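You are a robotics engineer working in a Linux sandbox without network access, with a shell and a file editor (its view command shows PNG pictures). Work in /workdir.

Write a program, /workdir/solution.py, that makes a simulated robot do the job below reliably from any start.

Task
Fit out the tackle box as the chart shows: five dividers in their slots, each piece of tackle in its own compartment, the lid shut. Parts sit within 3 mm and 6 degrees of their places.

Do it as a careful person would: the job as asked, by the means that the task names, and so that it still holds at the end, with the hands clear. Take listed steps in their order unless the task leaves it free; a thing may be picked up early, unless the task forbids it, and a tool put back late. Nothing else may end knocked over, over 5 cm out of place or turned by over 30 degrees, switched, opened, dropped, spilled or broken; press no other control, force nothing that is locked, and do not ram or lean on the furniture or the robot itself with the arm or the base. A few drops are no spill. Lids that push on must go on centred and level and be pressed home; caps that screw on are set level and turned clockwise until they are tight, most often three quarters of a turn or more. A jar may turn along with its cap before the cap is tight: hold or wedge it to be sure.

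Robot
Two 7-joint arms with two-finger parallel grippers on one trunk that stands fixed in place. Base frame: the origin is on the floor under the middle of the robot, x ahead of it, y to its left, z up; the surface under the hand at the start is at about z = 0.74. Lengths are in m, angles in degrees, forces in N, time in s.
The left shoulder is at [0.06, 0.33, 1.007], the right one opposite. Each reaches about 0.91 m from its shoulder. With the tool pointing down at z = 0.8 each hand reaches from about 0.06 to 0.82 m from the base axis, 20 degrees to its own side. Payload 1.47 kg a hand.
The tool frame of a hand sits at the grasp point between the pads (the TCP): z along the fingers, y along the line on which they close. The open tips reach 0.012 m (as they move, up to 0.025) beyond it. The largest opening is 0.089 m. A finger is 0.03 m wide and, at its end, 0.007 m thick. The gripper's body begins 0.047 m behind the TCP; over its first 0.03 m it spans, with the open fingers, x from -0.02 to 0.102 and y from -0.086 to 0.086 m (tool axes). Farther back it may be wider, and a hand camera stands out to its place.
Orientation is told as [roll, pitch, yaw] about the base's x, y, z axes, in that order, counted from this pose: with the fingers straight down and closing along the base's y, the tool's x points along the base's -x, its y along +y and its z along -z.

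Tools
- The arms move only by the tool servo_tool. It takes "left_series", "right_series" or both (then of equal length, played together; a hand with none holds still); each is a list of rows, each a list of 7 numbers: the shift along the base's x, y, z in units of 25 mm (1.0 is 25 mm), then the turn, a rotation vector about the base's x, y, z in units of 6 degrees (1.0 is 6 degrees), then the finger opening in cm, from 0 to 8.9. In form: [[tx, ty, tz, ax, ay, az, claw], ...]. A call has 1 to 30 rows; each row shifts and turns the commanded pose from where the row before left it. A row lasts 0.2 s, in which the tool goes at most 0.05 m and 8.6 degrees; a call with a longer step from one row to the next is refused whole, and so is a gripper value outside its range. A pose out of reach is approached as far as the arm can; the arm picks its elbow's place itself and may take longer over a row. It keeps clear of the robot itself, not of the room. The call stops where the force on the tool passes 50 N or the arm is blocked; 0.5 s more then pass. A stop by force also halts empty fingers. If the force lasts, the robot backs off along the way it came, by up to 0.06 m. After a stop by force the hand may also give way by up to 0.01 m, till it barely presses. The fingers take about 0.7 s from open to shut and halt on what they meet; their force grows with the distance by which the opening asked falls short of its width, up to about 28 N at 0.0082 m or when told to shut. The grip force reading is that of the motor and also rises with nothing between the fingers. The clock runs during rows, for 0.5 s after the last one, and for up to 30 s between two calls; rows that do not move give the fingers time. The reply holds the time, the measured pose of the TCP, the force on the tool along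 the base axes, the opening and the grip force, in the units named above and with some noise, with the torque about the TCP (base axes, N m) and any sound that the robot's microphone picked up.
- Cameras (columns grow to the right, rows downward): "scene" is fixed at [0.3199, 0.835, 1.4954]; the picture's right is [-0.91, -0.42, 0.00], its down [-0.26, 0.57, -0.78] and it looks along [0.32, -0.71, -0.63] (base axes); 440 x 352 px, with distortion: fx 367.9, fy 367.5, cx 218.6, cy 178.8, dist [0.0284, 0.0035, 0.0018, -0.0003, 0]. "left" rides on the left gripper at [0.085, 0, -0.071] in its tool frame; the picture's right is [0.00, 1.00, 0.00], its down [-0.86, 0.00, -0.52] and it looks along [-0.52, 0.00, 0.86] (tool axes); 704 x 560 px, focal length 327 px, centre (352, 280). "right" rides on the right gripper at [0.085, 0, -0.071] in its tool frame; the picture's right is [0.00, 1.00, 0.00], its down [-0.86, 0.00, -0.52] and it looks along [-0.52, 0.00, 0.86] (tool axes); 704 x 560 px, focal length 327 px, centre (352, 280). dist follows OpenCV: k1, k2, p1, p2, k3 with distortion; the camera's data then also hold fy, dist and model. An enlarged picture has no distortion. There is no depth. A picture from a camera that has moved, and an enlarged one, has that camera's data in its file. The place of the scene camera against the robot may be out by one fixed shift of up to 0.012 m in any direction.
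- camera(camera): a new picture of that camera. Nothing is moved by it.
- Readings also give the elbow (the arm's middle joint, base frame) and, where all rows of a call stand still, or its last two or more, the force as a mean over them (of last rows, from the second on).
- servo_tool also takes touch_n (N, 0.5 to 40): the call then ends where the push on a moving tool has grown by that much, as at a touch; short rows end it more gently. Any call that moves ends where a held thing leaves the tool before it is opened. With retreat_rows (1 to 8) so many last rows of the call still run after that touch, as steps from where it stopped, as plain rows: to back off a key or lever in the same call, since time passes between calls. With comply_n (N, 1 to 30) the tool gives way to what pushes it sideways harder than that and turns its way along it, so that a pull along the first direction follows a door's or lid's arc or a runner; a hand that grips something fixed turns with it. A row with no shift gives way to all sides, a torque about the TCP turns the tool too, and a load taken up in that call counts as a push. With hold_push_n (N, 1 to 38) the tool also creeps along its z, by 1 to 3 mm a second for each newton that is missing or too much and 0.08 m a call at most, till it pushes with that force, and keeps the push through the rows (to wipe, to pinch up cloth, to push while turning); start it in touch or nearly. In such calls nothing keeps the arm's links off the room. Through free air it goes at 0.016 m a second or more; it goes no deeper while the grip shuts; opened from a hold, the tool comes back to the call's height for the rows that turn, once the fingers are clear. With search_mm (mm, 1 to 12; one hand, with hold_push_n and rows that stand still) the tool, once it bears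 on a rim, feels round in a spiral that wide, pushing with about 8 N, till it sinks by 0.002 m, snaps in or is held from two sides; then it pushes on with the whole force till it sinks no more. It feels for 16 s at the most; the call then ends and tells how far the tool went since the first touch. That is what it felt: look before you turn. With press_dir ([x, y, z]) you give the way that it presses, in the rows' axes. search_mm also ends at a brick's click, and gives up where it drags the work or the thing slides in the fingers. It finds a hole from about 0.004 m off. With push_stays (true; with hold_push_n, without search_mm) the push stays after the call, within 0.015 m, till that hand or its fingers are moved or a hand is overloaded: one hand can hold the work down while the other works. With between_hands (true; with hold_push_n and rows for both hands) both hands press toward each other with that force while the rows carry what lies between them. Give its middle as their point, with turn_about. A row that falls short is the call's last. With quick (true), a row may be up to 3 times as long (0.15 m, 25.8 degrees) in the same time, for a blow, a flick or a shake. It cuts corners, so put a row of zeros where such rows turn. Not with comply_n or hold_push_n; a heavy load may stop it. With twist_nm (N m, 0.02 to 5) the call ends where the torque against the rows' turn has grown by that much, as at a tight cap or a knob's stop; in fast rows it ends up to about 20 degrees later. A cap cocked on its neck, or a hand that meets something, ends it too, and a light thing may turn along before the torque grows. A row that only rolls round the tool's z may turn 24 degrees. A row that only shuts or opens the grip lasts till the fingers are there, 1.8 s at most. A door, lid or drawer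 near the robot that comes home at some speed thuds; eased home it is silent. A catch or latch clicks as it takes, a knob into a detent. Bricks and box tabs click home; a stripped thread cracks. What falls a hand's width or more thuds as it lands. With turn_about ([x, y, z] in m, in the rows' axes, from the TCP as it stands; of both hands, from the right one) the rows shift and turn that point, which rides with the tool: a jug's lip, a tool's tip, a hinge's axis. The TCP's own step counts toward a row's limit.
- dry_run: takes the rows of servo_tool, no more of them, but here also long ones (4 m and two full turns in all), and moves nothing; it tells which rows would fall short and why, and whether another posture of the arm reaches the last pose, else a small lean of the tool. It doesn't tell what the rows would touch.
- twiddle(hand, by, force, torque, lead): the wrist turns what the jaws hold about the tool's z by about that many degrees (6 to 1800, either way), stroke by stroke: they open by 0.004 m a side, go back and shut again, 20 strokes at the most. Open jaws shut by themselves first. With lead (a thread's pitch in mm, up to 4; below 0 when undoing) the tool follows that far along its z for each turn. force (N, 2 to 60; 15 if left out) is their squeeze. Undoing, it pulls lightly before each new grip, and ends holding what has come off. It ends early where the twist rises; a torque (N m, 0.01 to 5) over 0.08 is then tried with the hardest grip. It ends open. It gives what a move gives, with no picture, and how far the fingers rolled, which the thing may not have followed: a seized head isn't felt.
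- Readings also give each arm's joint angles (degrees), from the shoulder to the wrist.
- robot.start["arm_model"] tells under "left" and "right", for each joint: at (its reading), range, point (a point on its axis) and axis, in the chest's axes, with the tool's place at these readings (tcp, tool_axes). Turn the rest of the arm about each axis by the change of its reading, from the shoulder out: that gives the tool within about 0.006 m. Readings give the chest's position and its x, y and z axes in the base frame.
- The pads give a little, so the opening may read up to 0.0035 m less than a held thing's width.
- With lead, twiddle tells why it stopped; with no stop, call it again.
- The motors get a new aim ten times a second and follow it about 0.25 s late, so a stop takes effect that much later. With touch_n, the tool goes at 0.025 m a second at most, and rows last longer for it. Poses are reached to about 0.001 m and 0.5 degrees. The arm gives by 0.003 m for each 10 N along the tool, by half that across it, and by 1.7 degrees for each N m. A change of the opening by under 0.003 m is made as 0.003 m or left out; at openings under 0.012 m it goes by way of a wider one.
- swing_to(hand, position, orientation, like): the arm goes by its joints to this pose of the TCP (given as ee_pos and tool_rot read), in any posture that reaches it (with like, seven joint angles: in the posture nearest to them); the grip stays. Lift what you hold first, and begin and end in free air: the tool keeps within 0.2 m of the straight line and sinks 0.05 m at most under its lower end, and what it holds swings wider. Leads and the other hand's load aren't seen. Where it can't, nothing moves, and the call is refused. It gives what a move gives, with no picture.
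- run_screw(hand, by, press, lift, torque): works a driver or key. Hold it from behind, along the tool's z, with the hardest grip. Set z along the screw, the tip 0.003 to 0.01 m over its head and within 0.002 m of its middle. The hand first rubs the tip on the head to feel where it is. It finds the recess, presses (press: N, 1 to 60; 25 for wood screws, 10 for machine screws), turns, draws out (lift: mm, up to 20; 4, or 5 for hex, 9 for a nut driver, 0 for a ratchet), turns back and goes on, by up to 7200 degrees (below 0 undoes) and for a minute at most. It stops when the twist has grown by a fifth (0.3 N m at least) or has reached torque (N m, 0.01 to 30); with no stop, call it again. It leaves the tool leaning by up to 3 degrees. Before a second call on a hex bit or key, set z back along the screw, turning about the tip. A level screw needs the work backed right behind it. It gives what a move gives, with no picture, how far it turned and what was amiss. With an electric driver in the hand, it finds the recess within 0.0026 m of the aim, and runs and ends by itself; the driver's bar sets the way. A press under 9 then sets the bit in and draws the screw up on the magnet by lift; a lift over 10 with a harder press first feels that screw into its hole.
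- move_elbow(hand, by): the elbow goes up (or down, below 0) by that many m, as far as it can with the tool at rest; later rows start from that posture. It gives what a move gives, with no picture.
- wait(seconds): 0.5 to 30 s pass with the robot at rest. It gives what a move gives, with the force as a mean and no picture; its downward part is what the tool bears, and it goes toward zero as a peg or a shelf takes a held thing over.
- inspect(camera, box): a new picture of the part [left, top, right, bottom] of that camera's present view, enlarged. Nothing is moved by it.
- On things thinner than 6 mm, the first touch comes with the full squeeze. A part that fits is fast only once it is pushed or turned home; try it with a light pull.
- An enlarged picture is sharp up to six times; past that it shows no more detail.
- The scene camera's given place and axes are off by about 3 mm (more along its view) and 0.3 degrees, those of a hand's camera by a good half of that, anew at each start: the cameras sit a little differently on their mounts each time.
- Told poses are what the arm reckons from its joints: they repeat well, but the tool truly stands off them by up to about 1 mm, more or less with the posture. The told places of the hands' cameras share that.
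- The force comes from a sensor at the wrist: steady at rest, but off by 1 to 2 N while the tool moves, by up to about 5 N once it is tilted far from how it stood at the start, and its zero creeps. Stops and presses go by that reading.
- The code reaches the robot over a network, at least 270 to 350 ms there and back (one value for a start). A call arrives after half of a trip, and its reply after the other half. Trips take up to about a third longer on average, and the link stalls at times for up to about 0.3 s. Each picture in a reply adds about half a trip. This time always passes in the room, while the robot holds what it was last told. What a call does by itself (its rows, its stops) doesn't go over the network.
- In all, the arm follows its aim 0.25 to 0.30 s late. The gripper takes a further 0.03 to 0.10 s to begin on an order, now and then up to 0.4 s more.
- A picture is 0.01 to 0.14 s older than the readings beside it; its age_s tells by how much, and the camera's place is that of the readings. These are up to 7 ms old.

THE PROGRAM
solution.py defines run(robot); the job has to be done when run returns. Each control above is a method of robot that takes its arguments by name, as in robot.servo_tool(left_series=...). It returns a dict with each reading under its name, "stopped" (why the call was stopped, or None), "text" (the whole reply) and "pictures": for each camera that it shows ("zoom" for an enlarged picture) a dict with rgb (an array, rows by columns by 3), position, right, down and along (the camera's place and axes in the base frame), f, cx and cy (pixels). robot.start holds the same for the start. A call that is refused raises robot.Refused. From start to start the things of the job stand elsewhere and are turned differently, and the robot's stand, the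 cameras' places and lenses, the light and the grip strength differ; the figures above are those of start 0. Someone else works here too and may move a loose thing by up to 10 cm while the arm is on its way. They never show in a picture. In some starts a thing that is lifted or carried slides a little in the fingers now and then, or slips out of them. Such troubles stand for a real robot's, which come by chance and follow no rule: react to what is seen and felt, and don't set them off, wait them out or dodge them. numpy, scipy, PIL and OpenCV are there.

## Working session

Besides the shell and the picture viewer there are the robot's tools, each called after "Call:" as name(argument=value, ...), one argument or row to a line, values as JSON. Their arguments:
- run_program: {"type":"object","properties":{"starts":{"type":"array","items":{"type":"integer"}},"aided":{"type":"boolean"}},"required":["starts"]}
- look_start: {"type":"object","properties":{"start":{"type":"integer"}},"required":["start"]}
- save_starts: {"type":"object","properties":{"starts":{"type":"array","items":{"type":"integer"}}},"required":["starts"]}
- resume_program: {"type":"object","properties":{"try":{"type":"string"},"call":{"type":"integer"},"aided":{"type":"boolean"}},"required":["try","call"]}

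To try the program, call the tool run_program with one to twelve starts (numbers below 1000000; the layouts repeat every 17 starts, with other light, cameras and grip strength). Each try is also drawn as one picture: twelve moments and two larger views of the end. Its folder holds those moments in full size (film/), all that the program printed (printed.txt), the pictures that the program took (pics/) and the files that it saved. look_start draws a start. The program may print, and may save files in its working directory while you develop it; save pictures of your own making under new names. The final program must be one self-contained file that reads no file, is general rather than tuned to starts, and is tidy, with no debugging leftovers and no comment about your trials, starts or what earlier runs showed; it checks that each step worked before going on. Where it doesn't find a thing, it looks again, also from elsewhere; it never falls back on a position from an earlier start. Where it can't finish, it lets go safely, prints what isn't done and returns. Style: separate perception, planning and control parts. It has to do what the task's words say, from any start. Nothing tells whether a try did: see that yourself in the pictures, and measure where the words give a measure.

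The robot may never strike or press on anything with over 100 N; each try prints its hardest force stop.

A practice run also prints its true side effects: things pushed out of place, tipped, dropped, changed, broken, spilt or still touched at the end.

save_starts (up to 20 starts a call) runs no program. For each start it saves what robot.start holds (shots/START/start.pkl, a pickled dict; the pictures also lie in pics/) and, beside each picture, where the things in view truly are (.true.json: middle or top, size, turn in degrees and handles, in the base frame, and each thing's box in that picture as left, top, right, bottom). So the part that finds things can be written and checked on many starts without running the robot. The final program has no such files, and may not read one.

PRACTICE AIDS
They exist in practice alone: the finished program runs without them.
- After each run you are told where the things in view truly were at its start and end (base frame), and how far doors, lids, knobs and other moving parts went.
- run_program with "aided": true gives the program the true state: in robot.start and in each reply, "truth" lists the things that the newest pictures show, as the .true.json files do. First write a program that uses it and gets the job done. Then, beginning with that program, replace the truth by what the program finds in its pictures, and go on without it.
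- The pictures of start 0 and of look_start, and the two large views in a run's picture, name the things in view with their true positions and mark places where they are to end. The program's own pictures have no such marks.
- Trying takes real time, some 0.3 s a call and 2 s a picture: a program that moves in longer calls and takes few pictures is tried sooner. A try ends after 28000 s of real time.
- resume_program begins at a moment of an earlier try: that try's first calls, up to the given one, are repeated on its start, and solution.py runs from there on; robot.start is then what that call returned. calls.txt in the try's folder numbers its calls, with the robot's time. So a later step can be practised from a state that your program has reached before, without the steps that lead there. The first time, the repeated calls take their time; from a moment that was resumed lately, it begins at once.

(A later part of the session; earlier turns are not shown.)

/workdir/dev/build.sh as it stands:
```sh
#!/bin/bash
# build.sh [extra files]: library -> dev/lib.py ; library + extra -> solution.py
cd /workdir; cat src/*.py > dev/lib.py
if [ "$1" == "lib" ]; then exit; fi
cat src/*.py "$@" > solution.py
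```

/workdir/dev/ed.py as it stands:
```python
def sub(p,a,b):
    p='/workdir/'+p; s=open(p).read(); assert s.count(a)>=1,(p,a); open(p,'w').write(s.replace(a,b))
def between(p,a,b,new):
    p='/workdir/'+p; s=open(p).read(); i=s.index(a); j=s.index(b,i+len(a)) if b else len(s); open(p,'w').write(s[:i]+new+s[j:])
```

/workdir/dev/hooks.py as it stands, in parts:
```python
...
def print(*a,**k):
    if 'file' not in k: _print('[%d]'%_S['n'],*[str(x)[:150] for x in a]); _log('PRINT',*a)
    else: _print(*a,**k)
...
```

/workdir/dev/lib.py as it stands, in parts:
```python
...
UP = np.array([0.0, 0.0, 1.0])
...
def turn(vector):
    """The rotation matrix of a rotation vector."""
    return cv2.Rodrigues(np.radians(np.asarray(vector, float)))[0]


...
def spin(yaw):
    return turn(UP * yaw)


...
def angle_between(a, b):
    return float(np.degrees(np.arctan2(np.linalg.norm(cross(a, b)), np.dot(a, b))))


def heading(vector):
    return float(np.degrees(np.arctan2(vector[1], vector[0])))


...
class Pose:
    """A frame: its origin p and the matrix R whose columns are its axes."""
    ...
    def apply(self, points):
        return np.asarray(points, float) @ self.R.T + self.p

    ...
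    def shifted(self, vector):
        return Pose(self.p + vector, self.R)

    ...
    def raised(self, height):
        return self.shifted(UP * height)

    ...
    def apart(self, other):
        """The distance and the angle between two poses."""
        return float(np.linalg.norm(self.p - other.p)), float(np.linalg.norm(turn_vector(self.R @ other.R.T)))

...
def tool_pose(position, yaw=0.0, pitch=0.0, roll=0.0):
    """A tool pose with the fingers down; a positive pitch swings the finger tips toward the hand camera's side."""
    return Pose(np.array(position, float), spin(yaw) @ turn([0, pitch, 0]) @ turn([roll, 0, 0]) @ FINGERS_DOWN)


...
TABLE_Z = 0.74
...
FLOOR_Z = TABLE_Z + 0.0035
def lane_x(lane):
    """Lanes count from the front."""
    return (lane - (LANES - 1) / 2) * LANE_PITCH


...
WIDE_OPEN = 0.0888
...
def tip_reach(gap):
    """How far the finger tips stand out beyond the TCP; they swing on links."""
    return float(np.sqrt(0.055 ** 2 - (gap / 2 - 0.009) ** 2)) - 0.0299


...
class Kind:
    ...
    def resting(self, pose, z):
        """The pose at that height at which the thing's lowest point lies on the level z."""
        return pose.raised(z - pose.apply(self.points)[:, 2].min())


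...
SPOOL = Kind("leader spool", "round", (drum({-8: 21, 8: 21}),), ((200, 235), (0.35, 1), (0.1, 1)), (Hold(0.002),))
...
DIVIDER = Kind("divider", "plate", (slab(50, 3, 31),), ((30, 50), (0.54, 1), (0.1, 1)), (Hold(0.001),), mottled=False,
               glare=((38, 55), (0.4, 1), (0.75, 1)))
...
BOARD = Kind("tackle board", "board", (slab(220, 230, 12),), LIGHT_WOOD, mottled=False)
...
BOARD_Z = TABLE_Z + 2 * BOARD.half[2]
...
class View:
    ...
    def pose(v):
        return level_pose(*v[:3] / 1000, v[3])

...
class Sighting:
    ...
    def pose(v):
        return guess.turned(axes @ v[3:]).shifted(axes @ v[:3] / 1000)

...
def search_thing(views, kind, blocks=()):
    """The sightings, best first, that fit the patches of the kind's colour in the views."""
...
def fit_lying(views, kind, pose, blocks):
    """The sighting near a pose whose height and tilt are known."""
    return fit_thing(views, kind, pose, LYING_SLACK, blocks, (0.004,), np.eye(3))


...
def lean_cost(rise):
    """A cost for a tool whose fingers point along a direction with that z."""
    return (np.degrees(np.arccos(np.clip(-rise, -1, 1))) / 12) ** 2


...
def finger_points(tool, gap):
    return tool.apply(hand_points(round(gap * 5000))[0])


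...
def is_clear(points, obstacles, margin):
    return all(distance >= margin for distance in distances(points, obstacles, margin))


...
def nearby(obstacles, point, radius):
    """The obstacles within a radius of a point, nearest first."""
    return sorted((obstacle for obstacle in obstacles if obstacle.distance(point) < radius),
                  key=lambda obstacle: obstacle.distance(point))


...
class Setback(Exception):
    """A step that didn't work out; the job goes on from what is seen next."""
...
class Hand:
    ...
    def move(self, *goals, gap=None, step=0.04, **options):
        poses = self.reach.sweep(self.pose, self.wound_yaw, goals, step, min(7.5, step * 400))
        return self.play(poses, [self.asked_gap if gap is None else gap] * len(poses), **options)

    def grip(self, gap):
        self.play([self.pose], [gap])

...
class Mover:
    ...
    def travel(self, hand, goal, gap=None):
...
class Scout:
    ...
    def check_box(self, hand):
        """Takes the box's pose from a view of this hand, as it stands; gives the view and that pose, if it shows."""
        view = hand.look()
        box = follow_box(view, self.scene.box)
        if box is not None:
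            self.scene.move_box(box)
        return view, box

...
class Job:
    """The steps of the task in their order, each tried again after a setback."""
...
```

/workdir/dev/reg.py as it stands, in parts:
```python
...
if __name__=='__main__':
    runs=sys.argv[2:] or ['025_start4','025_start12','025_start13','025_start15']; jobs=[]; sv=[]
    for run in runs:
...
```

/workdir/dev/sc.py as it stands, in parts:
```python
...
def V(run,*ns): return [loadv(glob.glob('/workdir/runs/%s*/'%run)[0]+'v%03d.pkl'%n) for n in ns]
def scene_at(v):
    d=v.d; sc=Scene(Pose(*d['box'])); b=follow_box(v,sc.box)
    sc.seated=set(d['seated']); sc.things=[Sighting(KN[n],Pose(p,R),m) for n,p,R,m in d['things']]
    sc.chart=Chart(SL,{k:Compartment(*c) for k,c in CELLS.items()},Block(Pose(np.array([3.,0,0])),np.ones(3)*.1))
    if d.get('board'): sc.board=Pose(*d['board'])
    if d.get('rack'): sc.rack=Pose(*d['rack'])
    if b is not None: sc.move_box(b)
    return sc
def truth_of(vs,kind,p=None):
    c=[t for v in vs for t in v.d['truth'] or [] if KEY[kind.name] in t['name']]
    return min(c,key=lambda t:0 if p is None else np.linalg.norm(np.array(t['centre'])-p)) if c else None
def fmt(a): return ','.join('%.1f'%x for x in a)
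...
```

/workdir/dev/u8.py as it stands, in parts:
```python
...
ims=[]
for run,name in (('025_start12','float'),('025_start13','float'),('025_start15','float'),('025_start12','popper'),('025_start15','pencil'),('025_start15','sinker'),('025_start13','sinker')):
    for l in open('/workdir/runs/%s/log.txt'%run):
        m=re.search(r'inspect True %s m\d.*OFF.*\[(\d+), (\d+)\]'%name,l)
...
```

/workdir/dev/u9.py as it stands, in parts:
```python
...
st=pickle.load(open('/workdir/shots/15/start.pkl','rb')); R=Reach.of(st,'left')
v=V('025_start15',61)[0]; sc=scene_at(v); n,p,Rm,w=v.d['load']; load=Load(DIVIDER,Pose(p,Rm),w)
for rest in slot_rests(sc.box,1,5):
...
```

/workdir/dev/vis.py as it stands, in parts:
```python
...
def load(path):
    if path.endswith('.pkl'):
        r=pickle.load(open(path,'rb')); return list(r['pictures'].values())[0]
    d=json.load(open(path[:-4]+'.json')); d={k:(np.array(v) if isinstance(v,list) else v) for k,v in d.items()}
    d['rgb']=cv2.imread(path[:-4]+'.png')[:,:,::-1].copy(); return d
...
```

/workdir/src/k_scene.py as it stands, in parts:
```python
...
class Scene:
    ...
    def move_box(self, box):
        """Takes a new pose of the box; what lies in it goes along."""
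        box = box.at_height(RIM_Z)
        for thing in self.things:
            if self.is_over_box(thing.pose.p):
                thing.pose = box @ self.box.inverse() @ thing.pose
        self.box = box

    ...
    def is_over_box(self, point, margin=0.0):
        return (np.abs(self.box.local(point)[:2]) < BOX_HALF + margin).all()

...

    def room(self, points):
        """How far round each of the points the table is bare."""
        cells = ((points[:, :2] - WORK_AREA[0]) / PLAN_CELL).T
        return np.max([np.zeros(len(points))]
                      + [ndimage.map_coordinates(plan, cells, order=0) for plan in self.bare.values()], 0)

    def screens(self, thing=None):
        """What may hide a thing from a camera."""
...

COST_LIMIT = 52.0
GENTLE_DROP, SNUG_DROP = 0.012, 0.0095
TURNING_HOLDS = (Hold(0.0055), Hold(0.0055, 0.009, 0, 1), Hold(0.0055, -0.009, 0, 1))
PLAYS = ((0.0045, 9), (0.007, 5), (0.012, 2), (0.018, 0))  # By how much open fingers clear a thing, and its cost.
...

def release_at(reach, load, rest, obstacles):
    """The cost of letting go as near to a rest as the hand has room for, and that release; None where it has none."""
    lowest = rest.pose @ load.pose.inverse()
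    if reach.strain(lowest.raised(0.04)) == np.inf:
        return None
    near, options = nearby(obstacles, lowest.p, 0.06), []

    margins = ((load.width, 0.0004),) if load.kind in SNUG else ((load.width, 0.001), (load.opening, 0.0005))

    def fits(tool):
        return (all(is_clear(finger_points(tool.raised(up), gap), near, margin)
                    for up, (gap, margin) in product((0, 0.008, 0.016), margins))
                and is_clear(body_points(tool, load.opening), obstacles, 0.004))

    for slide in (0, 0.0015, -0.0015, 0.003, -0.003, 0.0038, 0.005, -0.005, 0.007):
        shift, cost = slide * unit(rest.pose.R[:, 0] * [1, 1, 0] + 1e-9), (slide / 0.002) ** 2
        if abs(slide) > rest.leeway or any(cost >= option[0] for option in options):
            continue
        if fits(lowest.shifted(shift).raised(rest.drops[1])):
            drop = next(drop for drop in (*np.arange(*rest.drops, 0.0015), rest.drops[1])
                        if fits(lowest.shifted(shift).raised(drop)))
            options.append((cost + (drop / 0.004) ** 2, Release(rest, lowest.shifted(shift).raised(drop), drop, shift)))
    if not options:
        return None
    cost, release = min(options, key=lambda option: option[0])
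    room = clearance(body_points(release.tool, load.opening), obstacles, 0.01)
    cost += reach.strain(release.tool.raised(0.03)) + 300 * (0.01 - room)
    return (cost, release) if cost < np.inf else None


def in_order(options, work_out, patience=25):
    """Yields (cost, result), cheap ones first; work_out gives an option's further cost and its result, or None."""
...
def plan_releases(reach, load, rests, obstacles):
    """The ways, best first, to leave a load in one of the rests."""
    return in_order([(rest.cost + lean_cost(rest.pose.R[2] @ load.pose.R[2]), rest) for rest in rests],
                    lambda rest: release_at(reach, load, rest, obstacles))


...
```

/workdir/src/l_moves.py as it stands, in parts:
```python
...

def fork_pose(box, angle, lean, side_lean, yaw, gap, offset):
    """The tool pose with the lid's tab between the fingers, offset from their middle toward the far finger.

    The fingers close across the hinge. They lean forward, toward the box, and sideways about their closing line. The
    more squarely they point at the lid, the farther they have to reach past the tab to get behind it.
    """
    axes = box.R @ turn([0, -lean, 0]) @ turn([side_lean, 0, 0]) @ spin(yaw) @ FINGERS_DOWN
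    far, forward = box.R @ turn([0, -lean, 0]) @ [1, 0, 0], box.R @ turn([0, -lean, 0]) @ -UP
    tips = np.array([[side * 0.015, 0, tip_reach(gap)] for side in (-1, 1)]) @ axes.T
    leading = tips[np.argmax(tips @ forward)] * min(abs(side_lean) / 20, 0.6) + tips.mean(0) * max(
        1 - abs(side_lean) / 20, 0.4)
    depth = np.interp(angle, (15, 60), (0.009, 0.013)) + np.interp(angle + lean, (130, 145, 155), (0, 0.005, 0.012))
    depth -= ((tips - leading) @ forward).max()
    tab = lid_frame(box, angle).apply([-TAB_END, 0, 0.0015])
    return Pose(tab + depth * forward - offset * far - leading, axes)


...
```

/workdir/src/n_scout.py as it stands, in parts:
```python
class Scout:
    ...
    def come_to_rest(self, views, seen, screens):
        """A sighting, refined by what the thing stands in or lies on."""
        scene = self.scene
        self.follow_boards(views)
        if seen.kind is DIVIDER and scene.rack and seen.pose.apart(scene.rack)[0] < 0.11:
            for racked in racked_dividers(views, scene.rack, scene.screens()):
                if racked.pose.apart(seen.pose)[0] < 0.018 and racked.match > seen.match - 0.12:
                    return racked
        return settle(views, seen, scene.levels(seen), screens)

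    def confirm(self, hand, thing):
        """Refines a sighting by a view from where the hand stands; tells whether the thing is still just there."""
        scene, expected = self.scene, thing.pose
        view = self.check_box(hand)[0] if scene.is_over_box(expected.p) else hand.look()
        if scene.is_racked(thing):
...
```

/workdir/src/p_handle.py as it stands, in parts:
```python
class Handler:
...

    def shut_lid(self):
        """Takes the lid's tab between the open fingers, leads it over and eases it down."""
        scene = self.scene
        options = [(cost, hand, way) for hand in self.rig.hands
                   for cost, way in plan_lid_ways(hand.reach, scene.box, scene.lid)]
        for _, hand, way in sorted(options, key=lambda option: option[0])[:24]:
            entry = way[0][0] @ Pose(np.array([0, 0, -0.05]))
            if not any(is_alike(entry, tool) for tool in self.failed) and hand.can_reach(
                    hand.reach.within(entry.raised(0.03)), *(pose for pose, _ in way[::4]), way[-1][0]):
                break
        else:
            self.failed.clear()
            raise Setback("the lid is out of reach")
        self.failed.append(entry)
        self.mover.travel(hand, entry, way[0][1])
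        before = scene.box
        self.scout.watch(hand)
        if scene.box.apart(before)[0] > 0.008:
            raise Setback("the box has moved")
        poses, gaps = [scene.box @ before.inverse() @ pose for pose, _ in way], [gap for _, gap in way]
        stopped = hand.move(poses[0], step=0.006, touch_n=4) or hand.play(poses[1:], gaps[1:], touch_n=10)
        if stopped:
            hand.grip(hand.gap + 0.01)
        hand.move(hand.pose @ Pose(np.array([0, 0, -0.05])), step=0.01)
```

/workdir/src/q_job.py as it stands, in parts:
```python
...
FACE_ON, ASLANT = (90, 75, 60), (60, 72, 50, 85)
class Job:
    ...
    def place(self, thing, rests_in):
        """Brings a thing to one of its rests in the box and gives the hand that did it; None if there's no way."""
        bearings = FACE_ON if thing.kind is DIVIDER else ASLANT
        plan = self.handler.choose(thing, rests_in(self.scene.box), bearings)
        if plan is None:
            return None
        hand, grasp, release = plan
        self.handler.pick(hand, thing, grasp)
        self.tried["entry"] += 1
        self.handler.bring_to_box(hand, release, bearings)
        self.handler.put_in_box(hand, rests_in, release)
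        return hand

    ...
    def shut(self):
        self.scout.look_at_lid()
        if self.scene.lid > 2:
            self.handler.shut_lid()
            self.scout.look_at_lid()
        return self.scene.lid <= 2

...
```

View /workdir/dev/a.png

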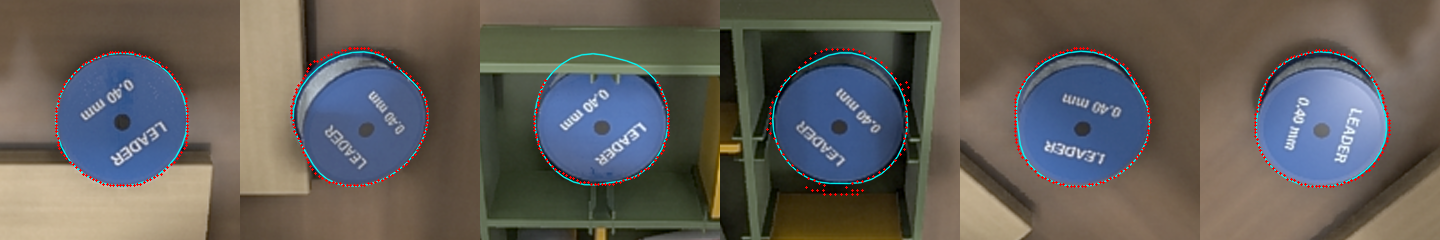

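```bash
cd /workdir; python3 - <<'E'
import sys; sys.path.insert(0,'/workdir/dev')
from ed import *
sub('src/k_scene.py','''    def room(self, points):
''','''    def spool_rests(self, point):
        """The poses in which the spool can lie with its middle over a point: flat, or leaning on the board's edge."""
        if self.is_over_box(point):
            return [SPOOL.resting(Pose(point), FLOOR_Z)]
        outward = np.ones(3)
        if self.board:
            local = self.board.local(point) * [1, 1, 0]
            outward = self.board.R @ (local - np.clip(local, -BOARD.half, BOARD.half))
        gap = np.linalg.norm(outward)
        leaning = spin(heading(outward)) @ turn([0, np.interp(gap, (0, 0.005, 0.018, 0.022), (38, 33, 19, 17)), 0])
        return [SPOOL.resting(Pose(point, axes), level) for axes, level, can_be in (
            (np.eye(3), BOARD_Z, gap < 0.003), (leaning, TABLE_Z, 0 < gap < 0.025), (np.eye(3), TABLE_Z, gap > 0.019))
            if can_be]

    def room(self, points):
''')
sub('src/n_scout.py','''                    return racked
''','''                    return racked
        if seen.kind is SPOOL:  # Its outline is much the same at any tilt.
            lying = max((fit_lying(views, SPOOL, rest, screens) for rest in scene.spool_rests(seen.pose.p)),
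                        key=lambda one: one.match)
            if lying.match > seen.match - 0.06:
                return lying
''')
E
dev/build.sh lib;  python3 - <<'E'
import sys; sys.path.insert(0,'dev')
from sc import *
for run in ('029_start13','029_start17','029_start18','029_start19','025_start4','025_start12','025_start13','025_start15'):
    L=[l for l in open('runs/%s/log.txt'%run) if 'inspect True leader' in l][:4]
    for l in L:
        ns=eval(l[l.rindex('['):]); vs=V(run,*ns); t=truth_of(vs,SPOOL)
        if not t: continue
        sc=scene_at(vs[-1]); B=sc.screens()
        s=search_thing(vs,SPOOL,B)[0]
        print(run,ns,'true tilt',t['tilt'],'m%.2f'%s.match,[('m%.2f'%x.match,fmt((x.pose.p-t['centre'])*1000),round(angle_between(x.pose.R[:,2],UP))) for r in sc.spool_rests(s.pose.p) for x in [fit_lying(vs,SPOOL,r,B)]])
E
```

```text
029_start13 [449, 453] true tilt 33 m0.91 [('m0.90', '0.1,-0.4,-0.2', 32)]
029_start13 [474, 478] true tilt 0 m0.87 [('m0.84', '-0.5,1.4,-0.5', 0)]
029_start17 [367, 371] true tilt 0 m0.92 [('m0.89', '-0.6,1.7,0.0', 0)]
029_start17 [389, 393] true tilt 0 m0.91 [('m0.86', '-1.2,2.1,-0.5', 0)]
029_start18 [372, 375] true tilt 19 m0.91 [('m0.91', '0.5,1.0,0.1', 18), ('m0.85', '-1.5,-0.3,-6.0', 0)]
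029_start18 [387, 390] true tilt 0 m0.92 [('m0.90', '-0.5,0.2,0.0', 0)]
029_start18 [418, 422] true tilt 0 m0.89 [('m0.86', '0.2,0.8,-0.5', 0)]
029_start18 [434, 438] true tilt 0 m0.90 [('m0.85', '0.7,1.9,-0.5', 0)]
029_start19 [370, 374] true tilt 0 m0.90 [('m0.88', '-0.4,1.1,0.0', 0)]
029_start19 [396, 400] true tilt 0 m0.85 [('m0.84', '0.5,0.9,-0.5', 0)]
025_start4 [504, 507] true tilt 0 m0.93 [('m0.92', '0.2,-0.1,0.0', 0)]
025_start4 [526, 530] true tilt 0 m0.87 [('m0.85', '1.0,1.4,-0.5', 0)]
025_start12 [474, 477] true tilt 0 m0.88 [('m0.86', '-0.3,2.1,5.8', 17), ('m0.87', '-0.6,0.5,0.0', 0)]
025_start12 [495, 499] true tilt 0 m0.92 [('m0.88', '0.2,1.3,-0.5', 0)]
025_start13 [554, 557] true tilt 33 m0.92 [('m0.90', '0.1,0.1,-0.0', 32)]
025_start13 [596, 600] true tilt 0 m0.88 [('m0.84', '1.3,0.8,-0.5', 0)]
025_start15 [414, 418] true tilt 0 m0.93 [('m0.90', '-0.2,0.3,0.0', 0)]
025_start15 [439, 443] true tilt 0 m0.89 [('m0.85', '-0.4,1.9,-0.5', 0)]
```

```bash
cd /workdir; python3 - <<'E'
import sys; sys.path.insert(0,'/workdir/dev')
from ed import *
sub('src/k_scene.py','''def release_at(reach, load, rest, obstacles):
    """The cost of letting go as near to a rest as the hand has room for, and that release; None where it has none."""
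''','''def release_at(reach, load, rest, obstacles, give=0.0):
    """The cost of letting go as near to a rest as the hand has room for, and that release; None where it has none.

    The fingers' margin is less by the give.
    """
''')
sub('src/k_scene.py','''    near, options = nearby(obstacles, lowest.p, 0.06), []

    margins''','''    near, options = nearby(obstacles, lowest.p, 0.06), []
    margins''')
sub('src/k_scene.py','is_clear(finger_points(tool.raised(up), gap), near, margin)','is_clear(finger_points(tool.raised(up), gap), near, margin - give)')
sub('src/k_scene.py','''    """The ways, best first, to leave a load in one of the rests."""
    return in_order([(rest.cost + lean_cost(rest.pose.R[2] @ load.pose.R[2]), rest) for rest in rests],
                    lambda rest: release_at(reach, load, rest, obstacles))
''','''    """The ways, best first, to leave a load in one of the rests; those that are a tight fit come last."""
    options = [(rest.cost + lean_cost(rest.pose.R[2] @ load.pose.R[2]), rest) for rest in rests]
    for give in (0.0, 0.0005):
        yield from in_order(options, partial(release_at, reach, load, obstacles=obstacles, give=give))
''')
sub('src/l_moves.py','''def fork_pose(''','''def plan_box_draw(reach, box):
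    """Tool poses for shut fingers that hook behind the box's front wall and draw it near; none if it is near enough."""
    excess = np.linalg.norm((box.p - reach.shoulder)[:2]) - BOX_REACH
    if excess < 0:
        return []
    hook = tool_pose(box.apply([lane_x(0), 0, tip_reach(0.0) - 0.009]), box.yaw - 90 * reach.sign)
    return [hook, hook.shifted(-(0.016 + min(excess + 0.025, 0.07)) * box.R[:, 0])]


def fork_pose(''')
sub('src/k_scene.py','COST_LIMIT = 52.0\n','COST_LIMIT = 52.0\nBOX_REACH = 0.672  # From a shoulder to the middle of a box whose back lane and lid the hand can still get at.\n')
sub('src/p_handle.py','''    def shut_lid(self):
''','''    def draw_box_near(self):
        """Draws the box toward the robot if it stands too far off."""
        box = self.scene.box
        hand = min(self.rig.hands, key=lambda hand: np.linalg.norm(box.p - hand.reach.shoulder))
        way = plan_box_draw(hand.reach, box)
        if not way:
            return
        self.mover.travel(hand, way[0].raised(0.08), WIDE_OPEN)
        seen = self.scout.check_box(hand)[1]
        if seen is not None and seen.apart(box)[0] < 0.008:
            hand.grip(0.0)
            if not (hand.move(way[0].raised(0.02), touch_n=12) or hand.move(way[0], step=0.005, touch_n=4)):
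                hand.move(way[1], step=0.005, touch_n=15)
                self.scene.move_box(box.shifted(hand.pose.p - way[0].p + 0.016 * box.R[:, 0]))
            hand.move(hand.pose.shifted(0.004 * box.R[:, 0]), hand.pose.raised(0.08), step=0.012)
            hand.grip(WIDE_OPEN)
            self.scout.check_box(hand)
        raise Setback("the box stood too far off")

    def shut_lid(self):
''')
sub('src/q_job.py','''        bearings = FACE_ON if thing.kind is DIVIDER else ASLANT
''','''        bearings = FACE_ON if thing.kind is DIVIDER else ASLANT
        self.handler.draw_box_near()
''')
sub('src/q_job.py','''        if self.scene.lid > 2:
            self.handler.shut_lid()''','''        if self.scene.lid > 2:
            self.handler.draw_box_near()
            self.handler.shut_lid()''')
E
sed -n 1,60p src/d_box.py; grep -n "def follow_box" -A22 src/d_box.py
```

```text
# ---- The box ---------------------------------------------------------------------------------------------------------

def rim_stations():
    """Points on the middle lines of the walls' tops, clear of the ribs, and the directions across those lines."""
    long_walls = grid(lane_x(np.arange(LANES + 1) - 0.5), slot_y(np.arange(SLOTS + 1) + 0.5), [-0.008, 0.008])
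    end_walls = grid(lane_x(np.arange(LANES)), np.array([-1, 1]) * (BOX_HALF[1] - WALL / 2), [-0.016, 0, 0.016])
    points = [(x, y + along, 0) for x, y, along in long_walls] + [(x + along, y, 0) for x, y, along in end_walls]
    across = [(1, 0, 0)] * len(long_walls) + [(0, 1, 0)] * len(end_walls)
    return np.array(points, float), np.array(across, float)


RIM_POINTS, RIM_ACROSS = rim_stations()


def box_green(view):
    return view.colour((60, 170), (0.12, 0.75), (0.08, 1))


def rim_brightness(view):
    """An image in which the walls' tops stand out from both the walls' sides and the wood around."""
    return view.rgb[..., 1] - 0.45 * view.rgb[..., 0]


def search_box(view, middle, reach, yaws, cell=0.0015):
    """The pose near a given middle at which the pattern of the walls' tops fits the picture best."""
    brightness, green = np.log(np.maximum(rim_brightness(view), 0.02)), box_green(view)
    steps = np.arange(-reach - 0.13, reach + 0.13, cell)
    plane = np.pad(grid(steps, steps), ((0, 0), (0, 1))).reshape(len(steps), len(steps), 3)
    wall, size = round(WALL / cell), np.round(2 * BOX_HALF / cell).astype(int)
    best = (-np.inf, None)
    for yaw in yaws:
        points = level_pose(*middle[:2], RIM_Z, yaw).apply(plane)
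        level, inside = view.sample(brightness, points), view.sample(green, points)
        score = 0.15 * ndimage.uniform_filter(inside, size)
        for axis, walls in enumerate((np.unique(RIM_POINTS[RIM_ACROSS[:, k] > 0, k]) for k in (0, 1))):
            ridge = level - (np.roll(level, wall, axis) + np.roll(level, -wall, axis)) / 2
            lines = ndimage.uniform_filter1d(np.clip(ridge, -0.3, 0.3) * inside, size[1 - axis], 1 - axis)
            score = score + sum(np.roll(lines, -round(offset / cell), axis) for offset in walls) / len(walls)
        score[np.abs(plane).max(-1) > reach] = -np.inf
        index = np.unravel_index(score.argmax(), score.shape)
        if score[index] > best[0]:
            best = (score[index], Pose(points[index], spin(yaw)))
    return best[1]


def measure_rim(view, box, reach):
    """Which rim stations are found within reach of where they are expected, and at which pixels."""
    step, half = 0.0001, round(WALL / 2 / 0.0001)
    offsets = np.arange(-reach - WALL, reach + WALL + step / 2, step)
    along = RIM_ACROSS[:, [1, 0, 2]]
    points = (RIM_POINTS[:, None, None] + RIM_ACROSS[:, None, None] * offsets[:, None, None]
              + along[:, None, None] * np.linspace(-0.004, 0.004, 7)[:, None])
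    profile = view.sample(rim_brightness(view), box.apply(points), np.nan).mean(2)
    slope = ndimage.gaussian_filter1d(profile, 2, axis=1, order=1)
    response = np.nan_to_num(slope[:, half:-3 * half] - slope[:, 3 * half:-half])
    peak = response.argmax(1)
    found = box.apply(RIM_POINTS + RIM_ACROSS * offsets[2 * half + peak][:, None])
    good = (peak > 0) & (peak < response.shape[1] - 1) & (response.max(1) > 0.002) & np.isfinite(profile).all(1)
    return good & (view.sample(box_green(view), found) > 0.5), view.project(found)
100:def follow_box(view, last):
101-    """The box's pose in a view, looked for first where it was last; None if it isn't seen."""
102-    return (fit_box(view, last) or fit_box(view, search_box(view, last.p, 0.015, last.yaw + np.arange(-4, 5, 2.0)))
103-            or find_box(view))
104-
105-
106-def rims_agree(views, box):
107-    return all((np.abs(rim_misfit(view, box, *measure_rim(view, box, 0.001))) < 0.5).sum() >= 20 for view in views)
108-
109-
110-def calibrate_mount(views, boxes):
111-    """The camera's mount error that makes several views of the box agree, and the box's pose."""
112-    measured = [measure_rim(view, box, 0.001) for view, box in zip(views, boxes)]
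113-
114-    def unpack(v):
115-        return Pose(v[:3] / 1000, turn(v[3:6])), level_pose(v[6] / 1000, v[7] / 1000, RIM_Z, v[8])
116-
117-    def misfit(v):
118-        error, box = unpack(v)
119-        for view in views:
120-            view.camera = view.told @ error
121-        parts = [rim_misfit(view, box, *found) for view, found in zip(views, measured)]
122-        return np.concatenate(parts + [v[:3] / 10, v[3:6] * 2])
```

```bash
cd /workdir; cat > dev/x33.py <<'E'
_gr0=Job.get_ready
def _ready(self):
    _gr0(self); box=self.scene.box
    if box.p[0]>.625 and 0<box.p[1]<.02:
        h=self.rig.left; hook=tool_pose(box.apply([lane_x(0),0,tip_reach(0.)-.009]),box.yaw-90)
        self.mover.travel(h,hook.raised(.08),0.); h.move(hook,step=.005,touch_n=5); h.move(hook.shifted((.016+.065)*box.R[:,0]),step=.005,touch_n=15)
        h.move(h.pose.shifted(-.005*box.R[:,0]),h.pose.raised(.09)); h.grip(WIDE_OPEN); print('pushed the box')
        self.scout.check_box(h)
    return True
Job.get_ready=_ready
E
dev/build.sh dev/hooks.py dev/x33.py
```

```text
(no output)
```

Call:
run_program(
  starts=[34,20,21,22,23,24],
  aided=true,
)

```text
start 34: the program ran to its end; ended at 1750 s after 1155 calls; force stops 0; side effects: none; picture: runs/031_start34/film.png
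truly, at the start (base frame, m): tackle box middle [0.63, 0.005, 0.758], turned -94.0 degrees; yellow divider middle [0.643, 0.327, 0.767], turned -82.0 degrees; yellow divider middle [0.648, 0.287, 0.767], turned -82.0 degrees; yellow divider middle [0.654, 0.248, 0.767], turned -82.0 degrees; yellow divider middle [0.659, 0.208, 0.767], turned -82.0 degrees; yellow divider middle [0.665, 0.169, 0.767], turned -82.0 degrees; green minnow lure middle [0.466, -0.227, 0.749], turned -89.0 degrees; pink pencil lure middle [0.59, -0.235, 0.76], turned -90.0 degrees; orange crank lure middle [0.58, -0.354, 0.76], turned -90.0 degrees; red popper lure middle [0.588, -0.42, 0.748], turned -178.0 degrees; bell sinker middle [0.633, -0.355, 0.763], turned -90.0 degrees; purple bead tub middle [0.515, -0.374, 0.763], turned 89.0 degrees; white float middle [0.76, -0.193, 0.748], turned 115.0 degrees; blue leader spool middle [0.687, -0.174, 0.76], turned 151.0 degrees; divider board middle [0.654, 0.248, 0.75], turned -82.0 degrees; tackle board middle [0.615, -0.285, 0.75], turned -90.0 degrees
truly, at the end (base frame, m): tackle box middle [0.628, 0.007, 0.758], turned -95.0 degrees; yellow divider middle [0.643, 0.326, 0.767], turned -82.0 degrees; yellow divider middle [0.501, 0.018, 0.741], turned 15.0 degrees; yellow divider middle [0.629, 0.007, 0.759], turned 86.0 degrees; yellow divider middle [0.518, -0.022, 0.755], turned -95.0 degrees; yellow divider middle [0.568, -0.064, 0.759], turned -95.0 degrees; green minnow lure middle [0.636, 0.065, 0.753], turned -99.0 degrees; pink pencil lure middle [0.679, -0.051, 0.752], turned -95.0 degrees; orange crank lure middle [0.58, -0.354, 0.76], turned -90.0 degrees; red popper lure middle [0.588, -0.42, 0.748], turned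 -178.0 degrees; bell sinker middle [0.633, -0.355, 0.763], turned -90.0 degrees; purple bead tub middle [0.515, -0.374, 0.763], turned 89.0 degrees; white float middle [0.76, -0.193, 0.748], turned 115.0 degrees; blue leader spool middle [0.687, -0.174, 0.76], turned 151.0 degrees; divider board middle [0.654, 0.247, 0.75], turned -82.0 degrees; tackle box lid middle [0.763, -0.005, 0.847], turned to 125.0 degrees (shut 0.0, open 125.0)
truly, parts that move: tackle box lid turns from 0 (shut) to 125 (open) degrees: 125 at the start, 125 to 125 on the way, 125 at the end
an't get where it should.
[1049] Setback: the left hand can't get where it should.
[1053] Setback: the left hand can't get where it should.
[1057] Setback: the left hand can't get where it should.
[1061] Setback: the left hand can't get where it should.
[1065] Setback: the left hand can't get where it should.
[1069] Setback: the left hand can't get where it should.
[1073] Setback: the left hand can't get where it should.
[1077] Setback: the left hand can't get where it should.
[1081] Setback: the left hand can't get where it should.
[1085] Setback: the left hand can't get where it should.
[1089] Setback: the left hand can't get where it should.
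[1093] Setback: the left hand can't get where it should.
[1097] Setback: the left hand can't get where it should.
[1101] Setback: the left hand can't get where it should.
[1105] Setback: the left hand can't get where it should.
[1109] Setback: the left hand can't get where it should.
[1113] Setback: the left hand can't get where it should.
[1117] Setback: the left hand can't get where it should.
[1121] Setback: the left hand can't get where it should.
[1125] Setback: the left hand can't get where it should.
[1129] Setback: the left hand can't get where it should.
~~~~~~~~~~~~~~~~~^^^^^^^^^^^^^^^^^^^^^^^^^^^^^^^^^^^^^^^^^^^^^^^^^^^^
  File "solution.py", line 1975, in travel_to_any
    self.make_room(hand, goal)
    ~~~~~~~~~~~~~~^^^^^^^^^^^^
  File "solution.py", line 1990, in make_room
    self.park(hand.other)
    ~~~~~~~~~^^^^^^^^^^^^
  File "solution.py", line 2002, in park
    hand.move(*route)
    ~~~~~~~~~^^^^^^^^
  File "solution.py", line 1929, in move
    return self.play(poses, [self.asked_gap if gap is None else gap] * len(poses), **options)
           ~~~~~~~~~^^^^^^^^^^^^^^^^^^^^^^^^^^^^^^^^^^^^^^^^^^^^^^^^^^^^^^^^^^^^^^^^^^^^^^^^^
  File "solution.py", line 1922, in play
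    reply = self.rig.call("servo_tool", **{f"{self.side}_series": rows}, **options)
  File "solution.py", line 2716, in _c
    if _S['n']==_S.get('limit',1150): raise KeyboardInterrupt
                                      ^^^^^^^^^^^^^^^^^^^^^^^
KeyboardInterrupt

END min -51,1,2 y-4 t134 | pen 2,4,1 y0 t0 | cra -16,-440,9 y5 t0 | pop -3,-410,-3 y-83 t0 | sin 37,-265,8 t0 | bea -25,-484,9 t0 | flo 203,-207,-4 y-150 t19 | lea 129,-99,9 t0 lid [125.0]
[1156] Not done: the divider in lane 1, slot 1; the divider in lane 2, slot 2; the crank; the popper; the sinker; the bead tub; the float; the leader spool; 
calls 1156 t 1750.1 real 839

start 20: the program ran to its end; ended at 158 s after 89 calls; force stops 0; side effects: none; picture: runs/031_start20/film.png
truly, at the start (base frame, m): tackle box middle [0.54, 0.051, 0.758], turned -77.0 degrees; yellow divider middle [0.514, 0.399, 0.767], turned -85.0 degrees; yellow divider middle [0.518, 0.359, 0.767], turned -85.0 degrees; yellow divider middle [0.521, 0.319, 0.767], turned -85.0 degrees; yellow divider middle [0.524, 0.279, 0.767], turned -85.0 degrees; yellow divider middle [0.528, 0.239, 0.767], turned -85.0 degrees; green minnow lure middle [0.646, -0.149, 0.748], turned -78.0 degrees; pink pencil lure middle [0.49, -0.185, 0.76], turned -90.0 degrees; orange crank lure middle [0.48, -0.304, 0.76], turned -90.0 degrees; red popper lure middle [0.414, -0.217, 0.76], turned -168.0 degrees; bell sinker middle [0.533, -0.305, 0.763], turned -90.0 degrees; purple bead tub middle [0.655, -0.228, 0.751], turned 74.0 degrees; white float middle [0.372, -0.096, 0.748], turned 59.0 degrees; blue leader spool middle [0.633, -0.306, 0.757], turned 167.0 degrees; tackle box lid middle [0.671, 0.08, 0.847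], turned to 125.0 degrees (shut 0.0, open 125.0); divider board middle [0.521, 0.319, 0.75], turned -85.0 degrees
truly, at the end (base frame, m): tackle box middle [0.54, 0.051, 0.758], turned -77.0 degrees; yellow divider middle [0.514, 0.399, 0.767], turned -85.0 degrees; yellow divider middle [0.518, 0.359, 0.767], turned -85.0 degrees; yellow divider middle [0.521, 0.319, 0.767], turned -85.0 degrees; yellow divider middle [0.524, 0.279, 0.767], turned -85.0 degrees; yellow divider middle [0.528, 0.239, 0.767], turned -85.0 degrees; green minnow lure middle [0.646, -0.149, 0.748], turned -78.0 degrees; pink pencil lure middle [0.49, -0.185, 0.76], turned -90.0 degrees; orange crank lure middle [0.48, -0.304, 0.76], turned -90.0 degrees; red popper lure middle [0.414, -0.217, 0.76], turned -168.0 degrees; bell sinker middle [0.533, -0.305, 0.763], turned -90.0 degrees; purple bead tub middle [0.655, -0.228, 0.751], turned 74.0 degrees; white float middle [0.372, -0.096, 0.748], turned 59.0 degrees; blue leader spool middle [0.633, -0.306, 0.757], turned 167.0 degrees; divider board middle [0.521, 0.319, 0.75], turned -85.0 degrees; tackle board middle [0.515, -0.235, 0.75], turned -90.0 degrees
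truly, parts that move: tackle box lid turns from 0 (shut) to 125 (open) degrees: 125 at the start, 125 to 125 on the way, 125 at the end
[29] Setback: the chart couldn't be read.
[58] Setback: the chart couldn't be read.
[87] Setback: the chart couldn't be read.
[89] Not done: the dividers; the tackle; the lid.
calls 89 t 158.2 real 64

start 21: the program ran to its end; ended at 984 s after 484 calls; force stops 0; side effects: none; picture: runs/031_start21/film.png
truly, at the start (base frame, m): tackle box middle [0.533, 0.057, 0.758], turned -84.0 degrees; yellow divider middle [0.515, 0.396, 0.767], turned -103.0 degrees; yellow divider middle [0.506, 0.357, 0.767], turned -103.0 degrees; yellow divider middle [0.497, 0.318, 0.767], turned -103.0 degrees; yellow divider middle [0.488, 0.279, 0.767], turned -103.0 degrees; yellow divider middle [0.479, 0.24, 0.767], turned -103.0 degrees; green minnow lure middle [0.459, -0.401, 0.748], turned 147.0 degrees; pink pencil lure middle [0.49, -0.185, 0.76], turned -90.0 degrees; orange crank lure middle [0.48, -0.304, 0.76], turned -90.0 degrees; red popper lure middle [0.381, -0.097, 0.748], turned -162.0 degrees; bell sinker middle [0.533, -0.305, 0.763], turned -90.0 degrees; purple bead tub middle [0.585, -0.088, 0.753], turned -180.0 degrees; white float middle [0.589, -0.193, 0.76], turned -65.0 degrees; blue leader spool middle [0.663, -0.143, 0.748], turned -11.0 degrees; tackle board middle [0.515, -0.235, 0.75], turned -90.0 degrees; tackle box lid middle [0.667, 0.071, 0.847], turned to 125.0 degrees (shut 0.0, open 125.0)
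truly, at the end (base frame, m): tackle box middle [0.524, 0.056, 0.758], turned -83.0 degrees; yellow divider middle [0.462, 0.125, 0.759], turned -84.0 degrees; yellow divider middle [0.519, 0.094, 0.759], turned -84.0 degrees; yellow divider middle [0.578, 0.063, 0.759], turned 97.0 degrees; yellow divider middle [0.474, 0.013, 0.759], turned -83.0 degrees; yellow divider middle [0.533, -0.019, 0.759], turned -84.0 degrees; green minnow lure middle [0.57, 0.12, 0.752], turned -82.0 degrees; pink pencil lure middle [0.585, 0.008, 0.752], turned -83.0 degrees; orange crank lure middle [0.517, 0.133, 0.752], turned -85.0 degrees; red popper lure middle [0.526, 0.038, 0.752], turned -85.0 degrees; purple bead tub middle [0.459, 0.143, 0.755], turned -9.0 degrees; white float middle [0.468, 0.069, 0.752], turned -83.0 degrees; blue leader spool middle [0.478, -0.026, 0.752], turned 146.0 degrees; divider board middle [0.498, 0.32, 0.75], turned -103.0 degrees; tackle board middle [0.515, -0.235, 0.75], turned -90.0 degrees
truly, parts that move: tackle box lid turns from 0 (shut) to 125 (open) degrees: 125 at the start, -0 to 125 on the way, -0 at the end
[264] drag crank True 1 513,136,838 y96 l0 7s
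[410] set down bead tub 390,39,755
END min -1,1,1 y1 t0 | pen 1,2,1 y0 t0 | cra 2,1,1 y-2 t0 | pop -0,1,1 y-2 t0 | bea 0,-1,1 t0 | flo 0,1,0 y0 t19 | lea -2,0,1 t0 lid [-0.0]
[484] The tackle box is fitted out and shut.
calls 484 t 983.4 real 528

start 22: the program ran to its end; ended at 858 s after 439 calls; force stops 0; side effects: none; picture: runs/031_start22/film.png
truly, at the start (base frame, m): tackle box middle [0.492, 0.032, 0.758], turned -88.0 degrees; yellow divider middle [0.441, 0.376, 0.767], turned -65.0 degrees; yellow divider middle [0.457, 0.339, 0.767], turned -65.0 degrees; yellow divider middle [0.474, 0.303, 0.767], turned -65.0 degrees; yellow divider middle [0.49, 0.267, 0.767], turned -65.0 degrees; yellow divider middle [0.507, 0.23, 0.767], turned -65.0 degrees; green minnow lure middle [0.367, -0.247, 0.76], turned 93.0 degrees; pink pencil lure middle [0.44, -0.185, 0.76], turned -90.0 degrees; orange crank lure middle [0.43, -0.304, 0.76], turned -90.0 degrees; red popper lure middle [0.345, -0.351, 0.758], turned -6.0 degrees; bell sinker middle [0.483, -0.305, 0.763], turned -90.0 degrees; purple bead tub middle [0.516, -0.396, 0.751], turned 0.0 degrees; white float middle [0.554, -0.316, 0.76], turned 60.0 degrees; blue leader spool middle [0.353, -0.074, 0.748], turned -169.0 degrees; tackle box lid middle [0.627, 0.037, 0.847], turned to 125.0 degrees (shut 0.0, open 125.0); tackle board middle [0.465, -0.235, 0.75], turned -90.0 degrees
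truly, at the end (base frame, m): tackle box middle [0.486, 0.028, 0.758], turned -87.0 degrees; yellow divider middle [0.428, 0.1, 0.759], turned -87.0 degrees; yellow divider middle [0.484, 0.065, 0.759], turned -87.0 degrees; yellow divider middle [0.54, 0.03, 0.759], turned 92.0 degrees; yellow divider middle [0.434, -0.013, 0.759], turned -87.0 degrees; yellow divider middle [0.489, -0.048, 0.759], turned -87.0 degrees; green minnow lure middle [0.536, 0.089, 0.752], turned -87.0 degrees; pink pencil lure middle [0.543, -0.026, 0.752], turned -87.0 degrees; orange crank lure middle [0.482, 0.103, 0.752], turned -85.0 degrees; red popper lure middle [0.486, 0.009, 0.752], turned -88.0 degrees; bell sinker middle [0.49, -0.067, 0.755], turned -178.0 degrees; purple bead tub middle [0.428, 0.12, 0.755], turned -11.0 degrees; white float middle [0.431, 0.044, 0.752], turned -87.0 degrees; blue leader spool middle [0.435, -0.051, 0.752], turned 43.0 degrees; divider board middle [0.474, 0.302, 0.75], turned -65.0 degrees; tackle board middle [0.465, -0.235, 0.75], turned -90.0 degrees
truly, parts that move: tackle box lid turns from 0 (shut) to 125 (open) degrees: 125 at the start, -0 to 125 on the way, -0 at the end
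END min -1,1,1 y0 t0 | pen 0,0,1 y0 t0 | cra -0,-1,1 y2 t0 | pop -1,-0,1 y-1 t0 | sin -1,-0,0 t0 | bea 1,-0,1 t0 | flo -0,0,0 y0 t19 | lea -1,-0,1 t0 lid []
[439] The tackle box is fitted out and shut.
calls 439 t 857.3 real 460

start 23: the program ran to its end; ended at 1011 s after 497 calls; force stops 0; side effects: none; picture: runs/031_start23/film.png
truly, at the start (base frame, m): tackle box middle [0.619, -0.033, 0.758], turned -103.0 degrees; yellow divider middle [0.615, 0.3, 0.767], turned -90.0 degrees; yellow divider middle [0.615, 0.26, 0.767], turned -90.0 degrees; yellow divider middle [0.615, 0.22, 0.767], turned -90.0 degrees; yellow divider middle [0.615, 0.18, 0.767], turned -90.0 degrees; yellow divider middle [0.615, 0.14, 0.767], turned -90.0 degrees; green minnow lure middle [0.466, -0.295, 0.748], turned 48.0 degrees; pink pencil lure middle [0.59, -0.285, 0.76], turned -90.0 degrees; orange crank lure middle [0.58, -0.404, 0.76], turned -90.0 degrees; red popper lure middle [0.787, -0.246, 0.748], turned 145.0 degrees; bell sinker middle [0.633, -0.405, 0.763], turned -90.0 degrees; purple bead tub middle [0.524, -0.481, 0.753], turned 10.0 degrees; white float middle [0.72, -0.282, 0.76], turned 90.0 degrees; blue leader spool middle [0.58, -0.484, 0.748], turned -54.0 degrees; tackle board middle [0.615, -0.335, 0.75], turned -90.0 degrees; divider board middle [0.615, 0.22, 0.75], turned -90.0 degrees
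truly, at the end (base frame, m): tackle box middle [0.619, -0.033, 0.758], turned -104.0 degrees; yellow divider middle [0.585, 0.054, 0.759], turned -104.0 degrees; yellow divider middle [0.629, 0.004, 0.759], turned -104.0 degrees; yellow divider middle [0.671, -0.047, 0.759], turned 75.0 degrees; yellow divider middle [0.557, -0.056, 0.759], turned -104.0 degrees; yellow divider middle [0.6, -0.106, 0.759], turned 75.0 degrees; green minnow lure middle [0.685, 0.01, 0.752], turned -103.0 degrees; pink pencil lure middle [0.659, -0.099, 0.752], turned -103.0 degrees; orange crank lure middle [0.637, 0.041, 0.752], turned -105.0 degrees; red popper lure middle [0.614, -0.051, 0.752], turned -105.0 degrees; purple bead tub middle [0.592, 0.072, 0.755], turned -9.0 degrees; white float middle [0.572, -0.002, 0.752], turned -104.0 degrees; blue leader spool middle [0.547, -0.092, 0.752], turned -128.0 degrees; tackle board middle [0.615, -0.335, 0.75], turned -90.0 degrees; divider board middle [0.615, 0.219, 0.75], turned -90.0 degrees
truly, parts that move: tackle box lid turns from 0 (shut) to 125 (open) degrees: 125 at the start, -0 to 125 on the way, -0 at the end
[329] set down minnow 491,-1,748
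[378] set down popper 490,-0,748
[428] set down bead tub 490,-1,755
END min -0,0,1 y1 t0 | pen 1,3,1 y1 t0 | cra -0,0,1 y-1 t0 | pop -0,0,1 y-1 t0 | bea 2,0,1 t0 | flo 1,-0,0 y0 t19 | lea -2,1,1 t0 lid [-0.0]
[497] The tackle box is fitted out and shut.
calls 497 t 1010.4 real 524

start 24: the program ran to its end; ended at 850 s after 438 calls; force stops 0; side effects: none; picture: runs/031_start24/film.png
truly, at the start (base frame, m): tackle box middle [0.539, -0.085, 0.758], turned -88.0 degrees; yellow divider middle [0.56, 0.242, 0.767], turned -107.0 degrees; yellow divider middle [0.548, 0.203, 0.767], turned -107.0 degrees; yellow divider middle [0.536, 0.165, 0.767], turned -107.0 degrees; yellow divider middle [0.525, 0.127, 0.767], turned -107.0 degrees; yellow divider middle [0.513, 0.089, 0.767], turned -107.0 degrees; green minnow lure middle [0.408, -0.071, 0.748], turned 75.0 degrees; pink pencil lure middle [0.49, -0.335, 0.76], turned -90.0 degrees; orange crank lure middle [0.48, -0.454, 0.76], turned -90.0 degrees; red popper lure middle [0.697, -0.265, 0.748], turned 74.0 degrees; bell sinker middle [0.533, -0.455, 0.763], turned -90.0 degrees; purple bead tub middle [0.362, -0.337, 0.751], turned -42.0 degrees; white float middle [0.409, -0.254, 0.748], turned 4.0 degrees; blue leader spool middle [0.644, -0.415, 0.754], turned 34.0 degrees; tackle board middle [0.515, -0.385, 0.75], turned -90.0 degrees; tackle box lid middle [0.673, -0.08, 0.847], turned to 125.0 degrees (shut 0.0, open 125.0)
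truly, at the end (base frame, m): tackle box middle [0.533, -0.084, 0.758], turned -88.0 degrees; yellow divider middle [0.476, -0.011, 0.759], turned -88.0 degrees; yellow divider middle [0.532, -0.047, 0.759], turned -88.0 degrees; yellow divider middle [0.587, -0.082, 0.759], turned 93.0 degrees; yellow divider middle [0.481, -0.125, 0.759], turned -88.0 degrees; yellow divider middle [0.537, -0.16, 0.759], turned -87.0 degrees; green minnow lure middle [0.586, -0.02, 0.752], turned -87.0 degrees; pink pencil lure middle [0.591, -0.136, 0.752], turned -88.0 degrees; orange crank lure middle [0.533, -0.007, 0.752], turned -87.0 degrees; red popper lure middle [0.534, -0.1, 0.752], turned -87.0 degrees; purple bead tub middle [0.472, 0.007, 0.755], turned -80.0 degrees; white float middle [0.478, -0.068, 0.752], turned -87.0 degrees; blue leader spool middle [0.483, -0.162, 0.752], turned 35.0 degrees; tackle board middle [0.515, -0.385, 0.75], turned -90.0 degrees; divider board middle [0.538, 0.167, 0.75], turned -107.0 degrees
truly, parts that move: tackle box lid turns from 0 (shut) to 125 (open) degrees: 125 at the start, -0 to 125 on the way, -0 at the end
[244] drag crank True 1 530,-4,837 y93 l0 6s
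END min 1,5,1 y1 t0 | pen 2,3,1 y0 t0 | cra 3,1,1 y1 t0 | pop 0,3,1 y1 t0 | sin 1,1,0 t0 | bea -4,-2,1 t0 | flo -0,-1,0 y1 t19 | lea 1,-0,1 t0 lid []
[438] The tackle box is fitted out and shut.
calls 438 t 849.9 real 463
```

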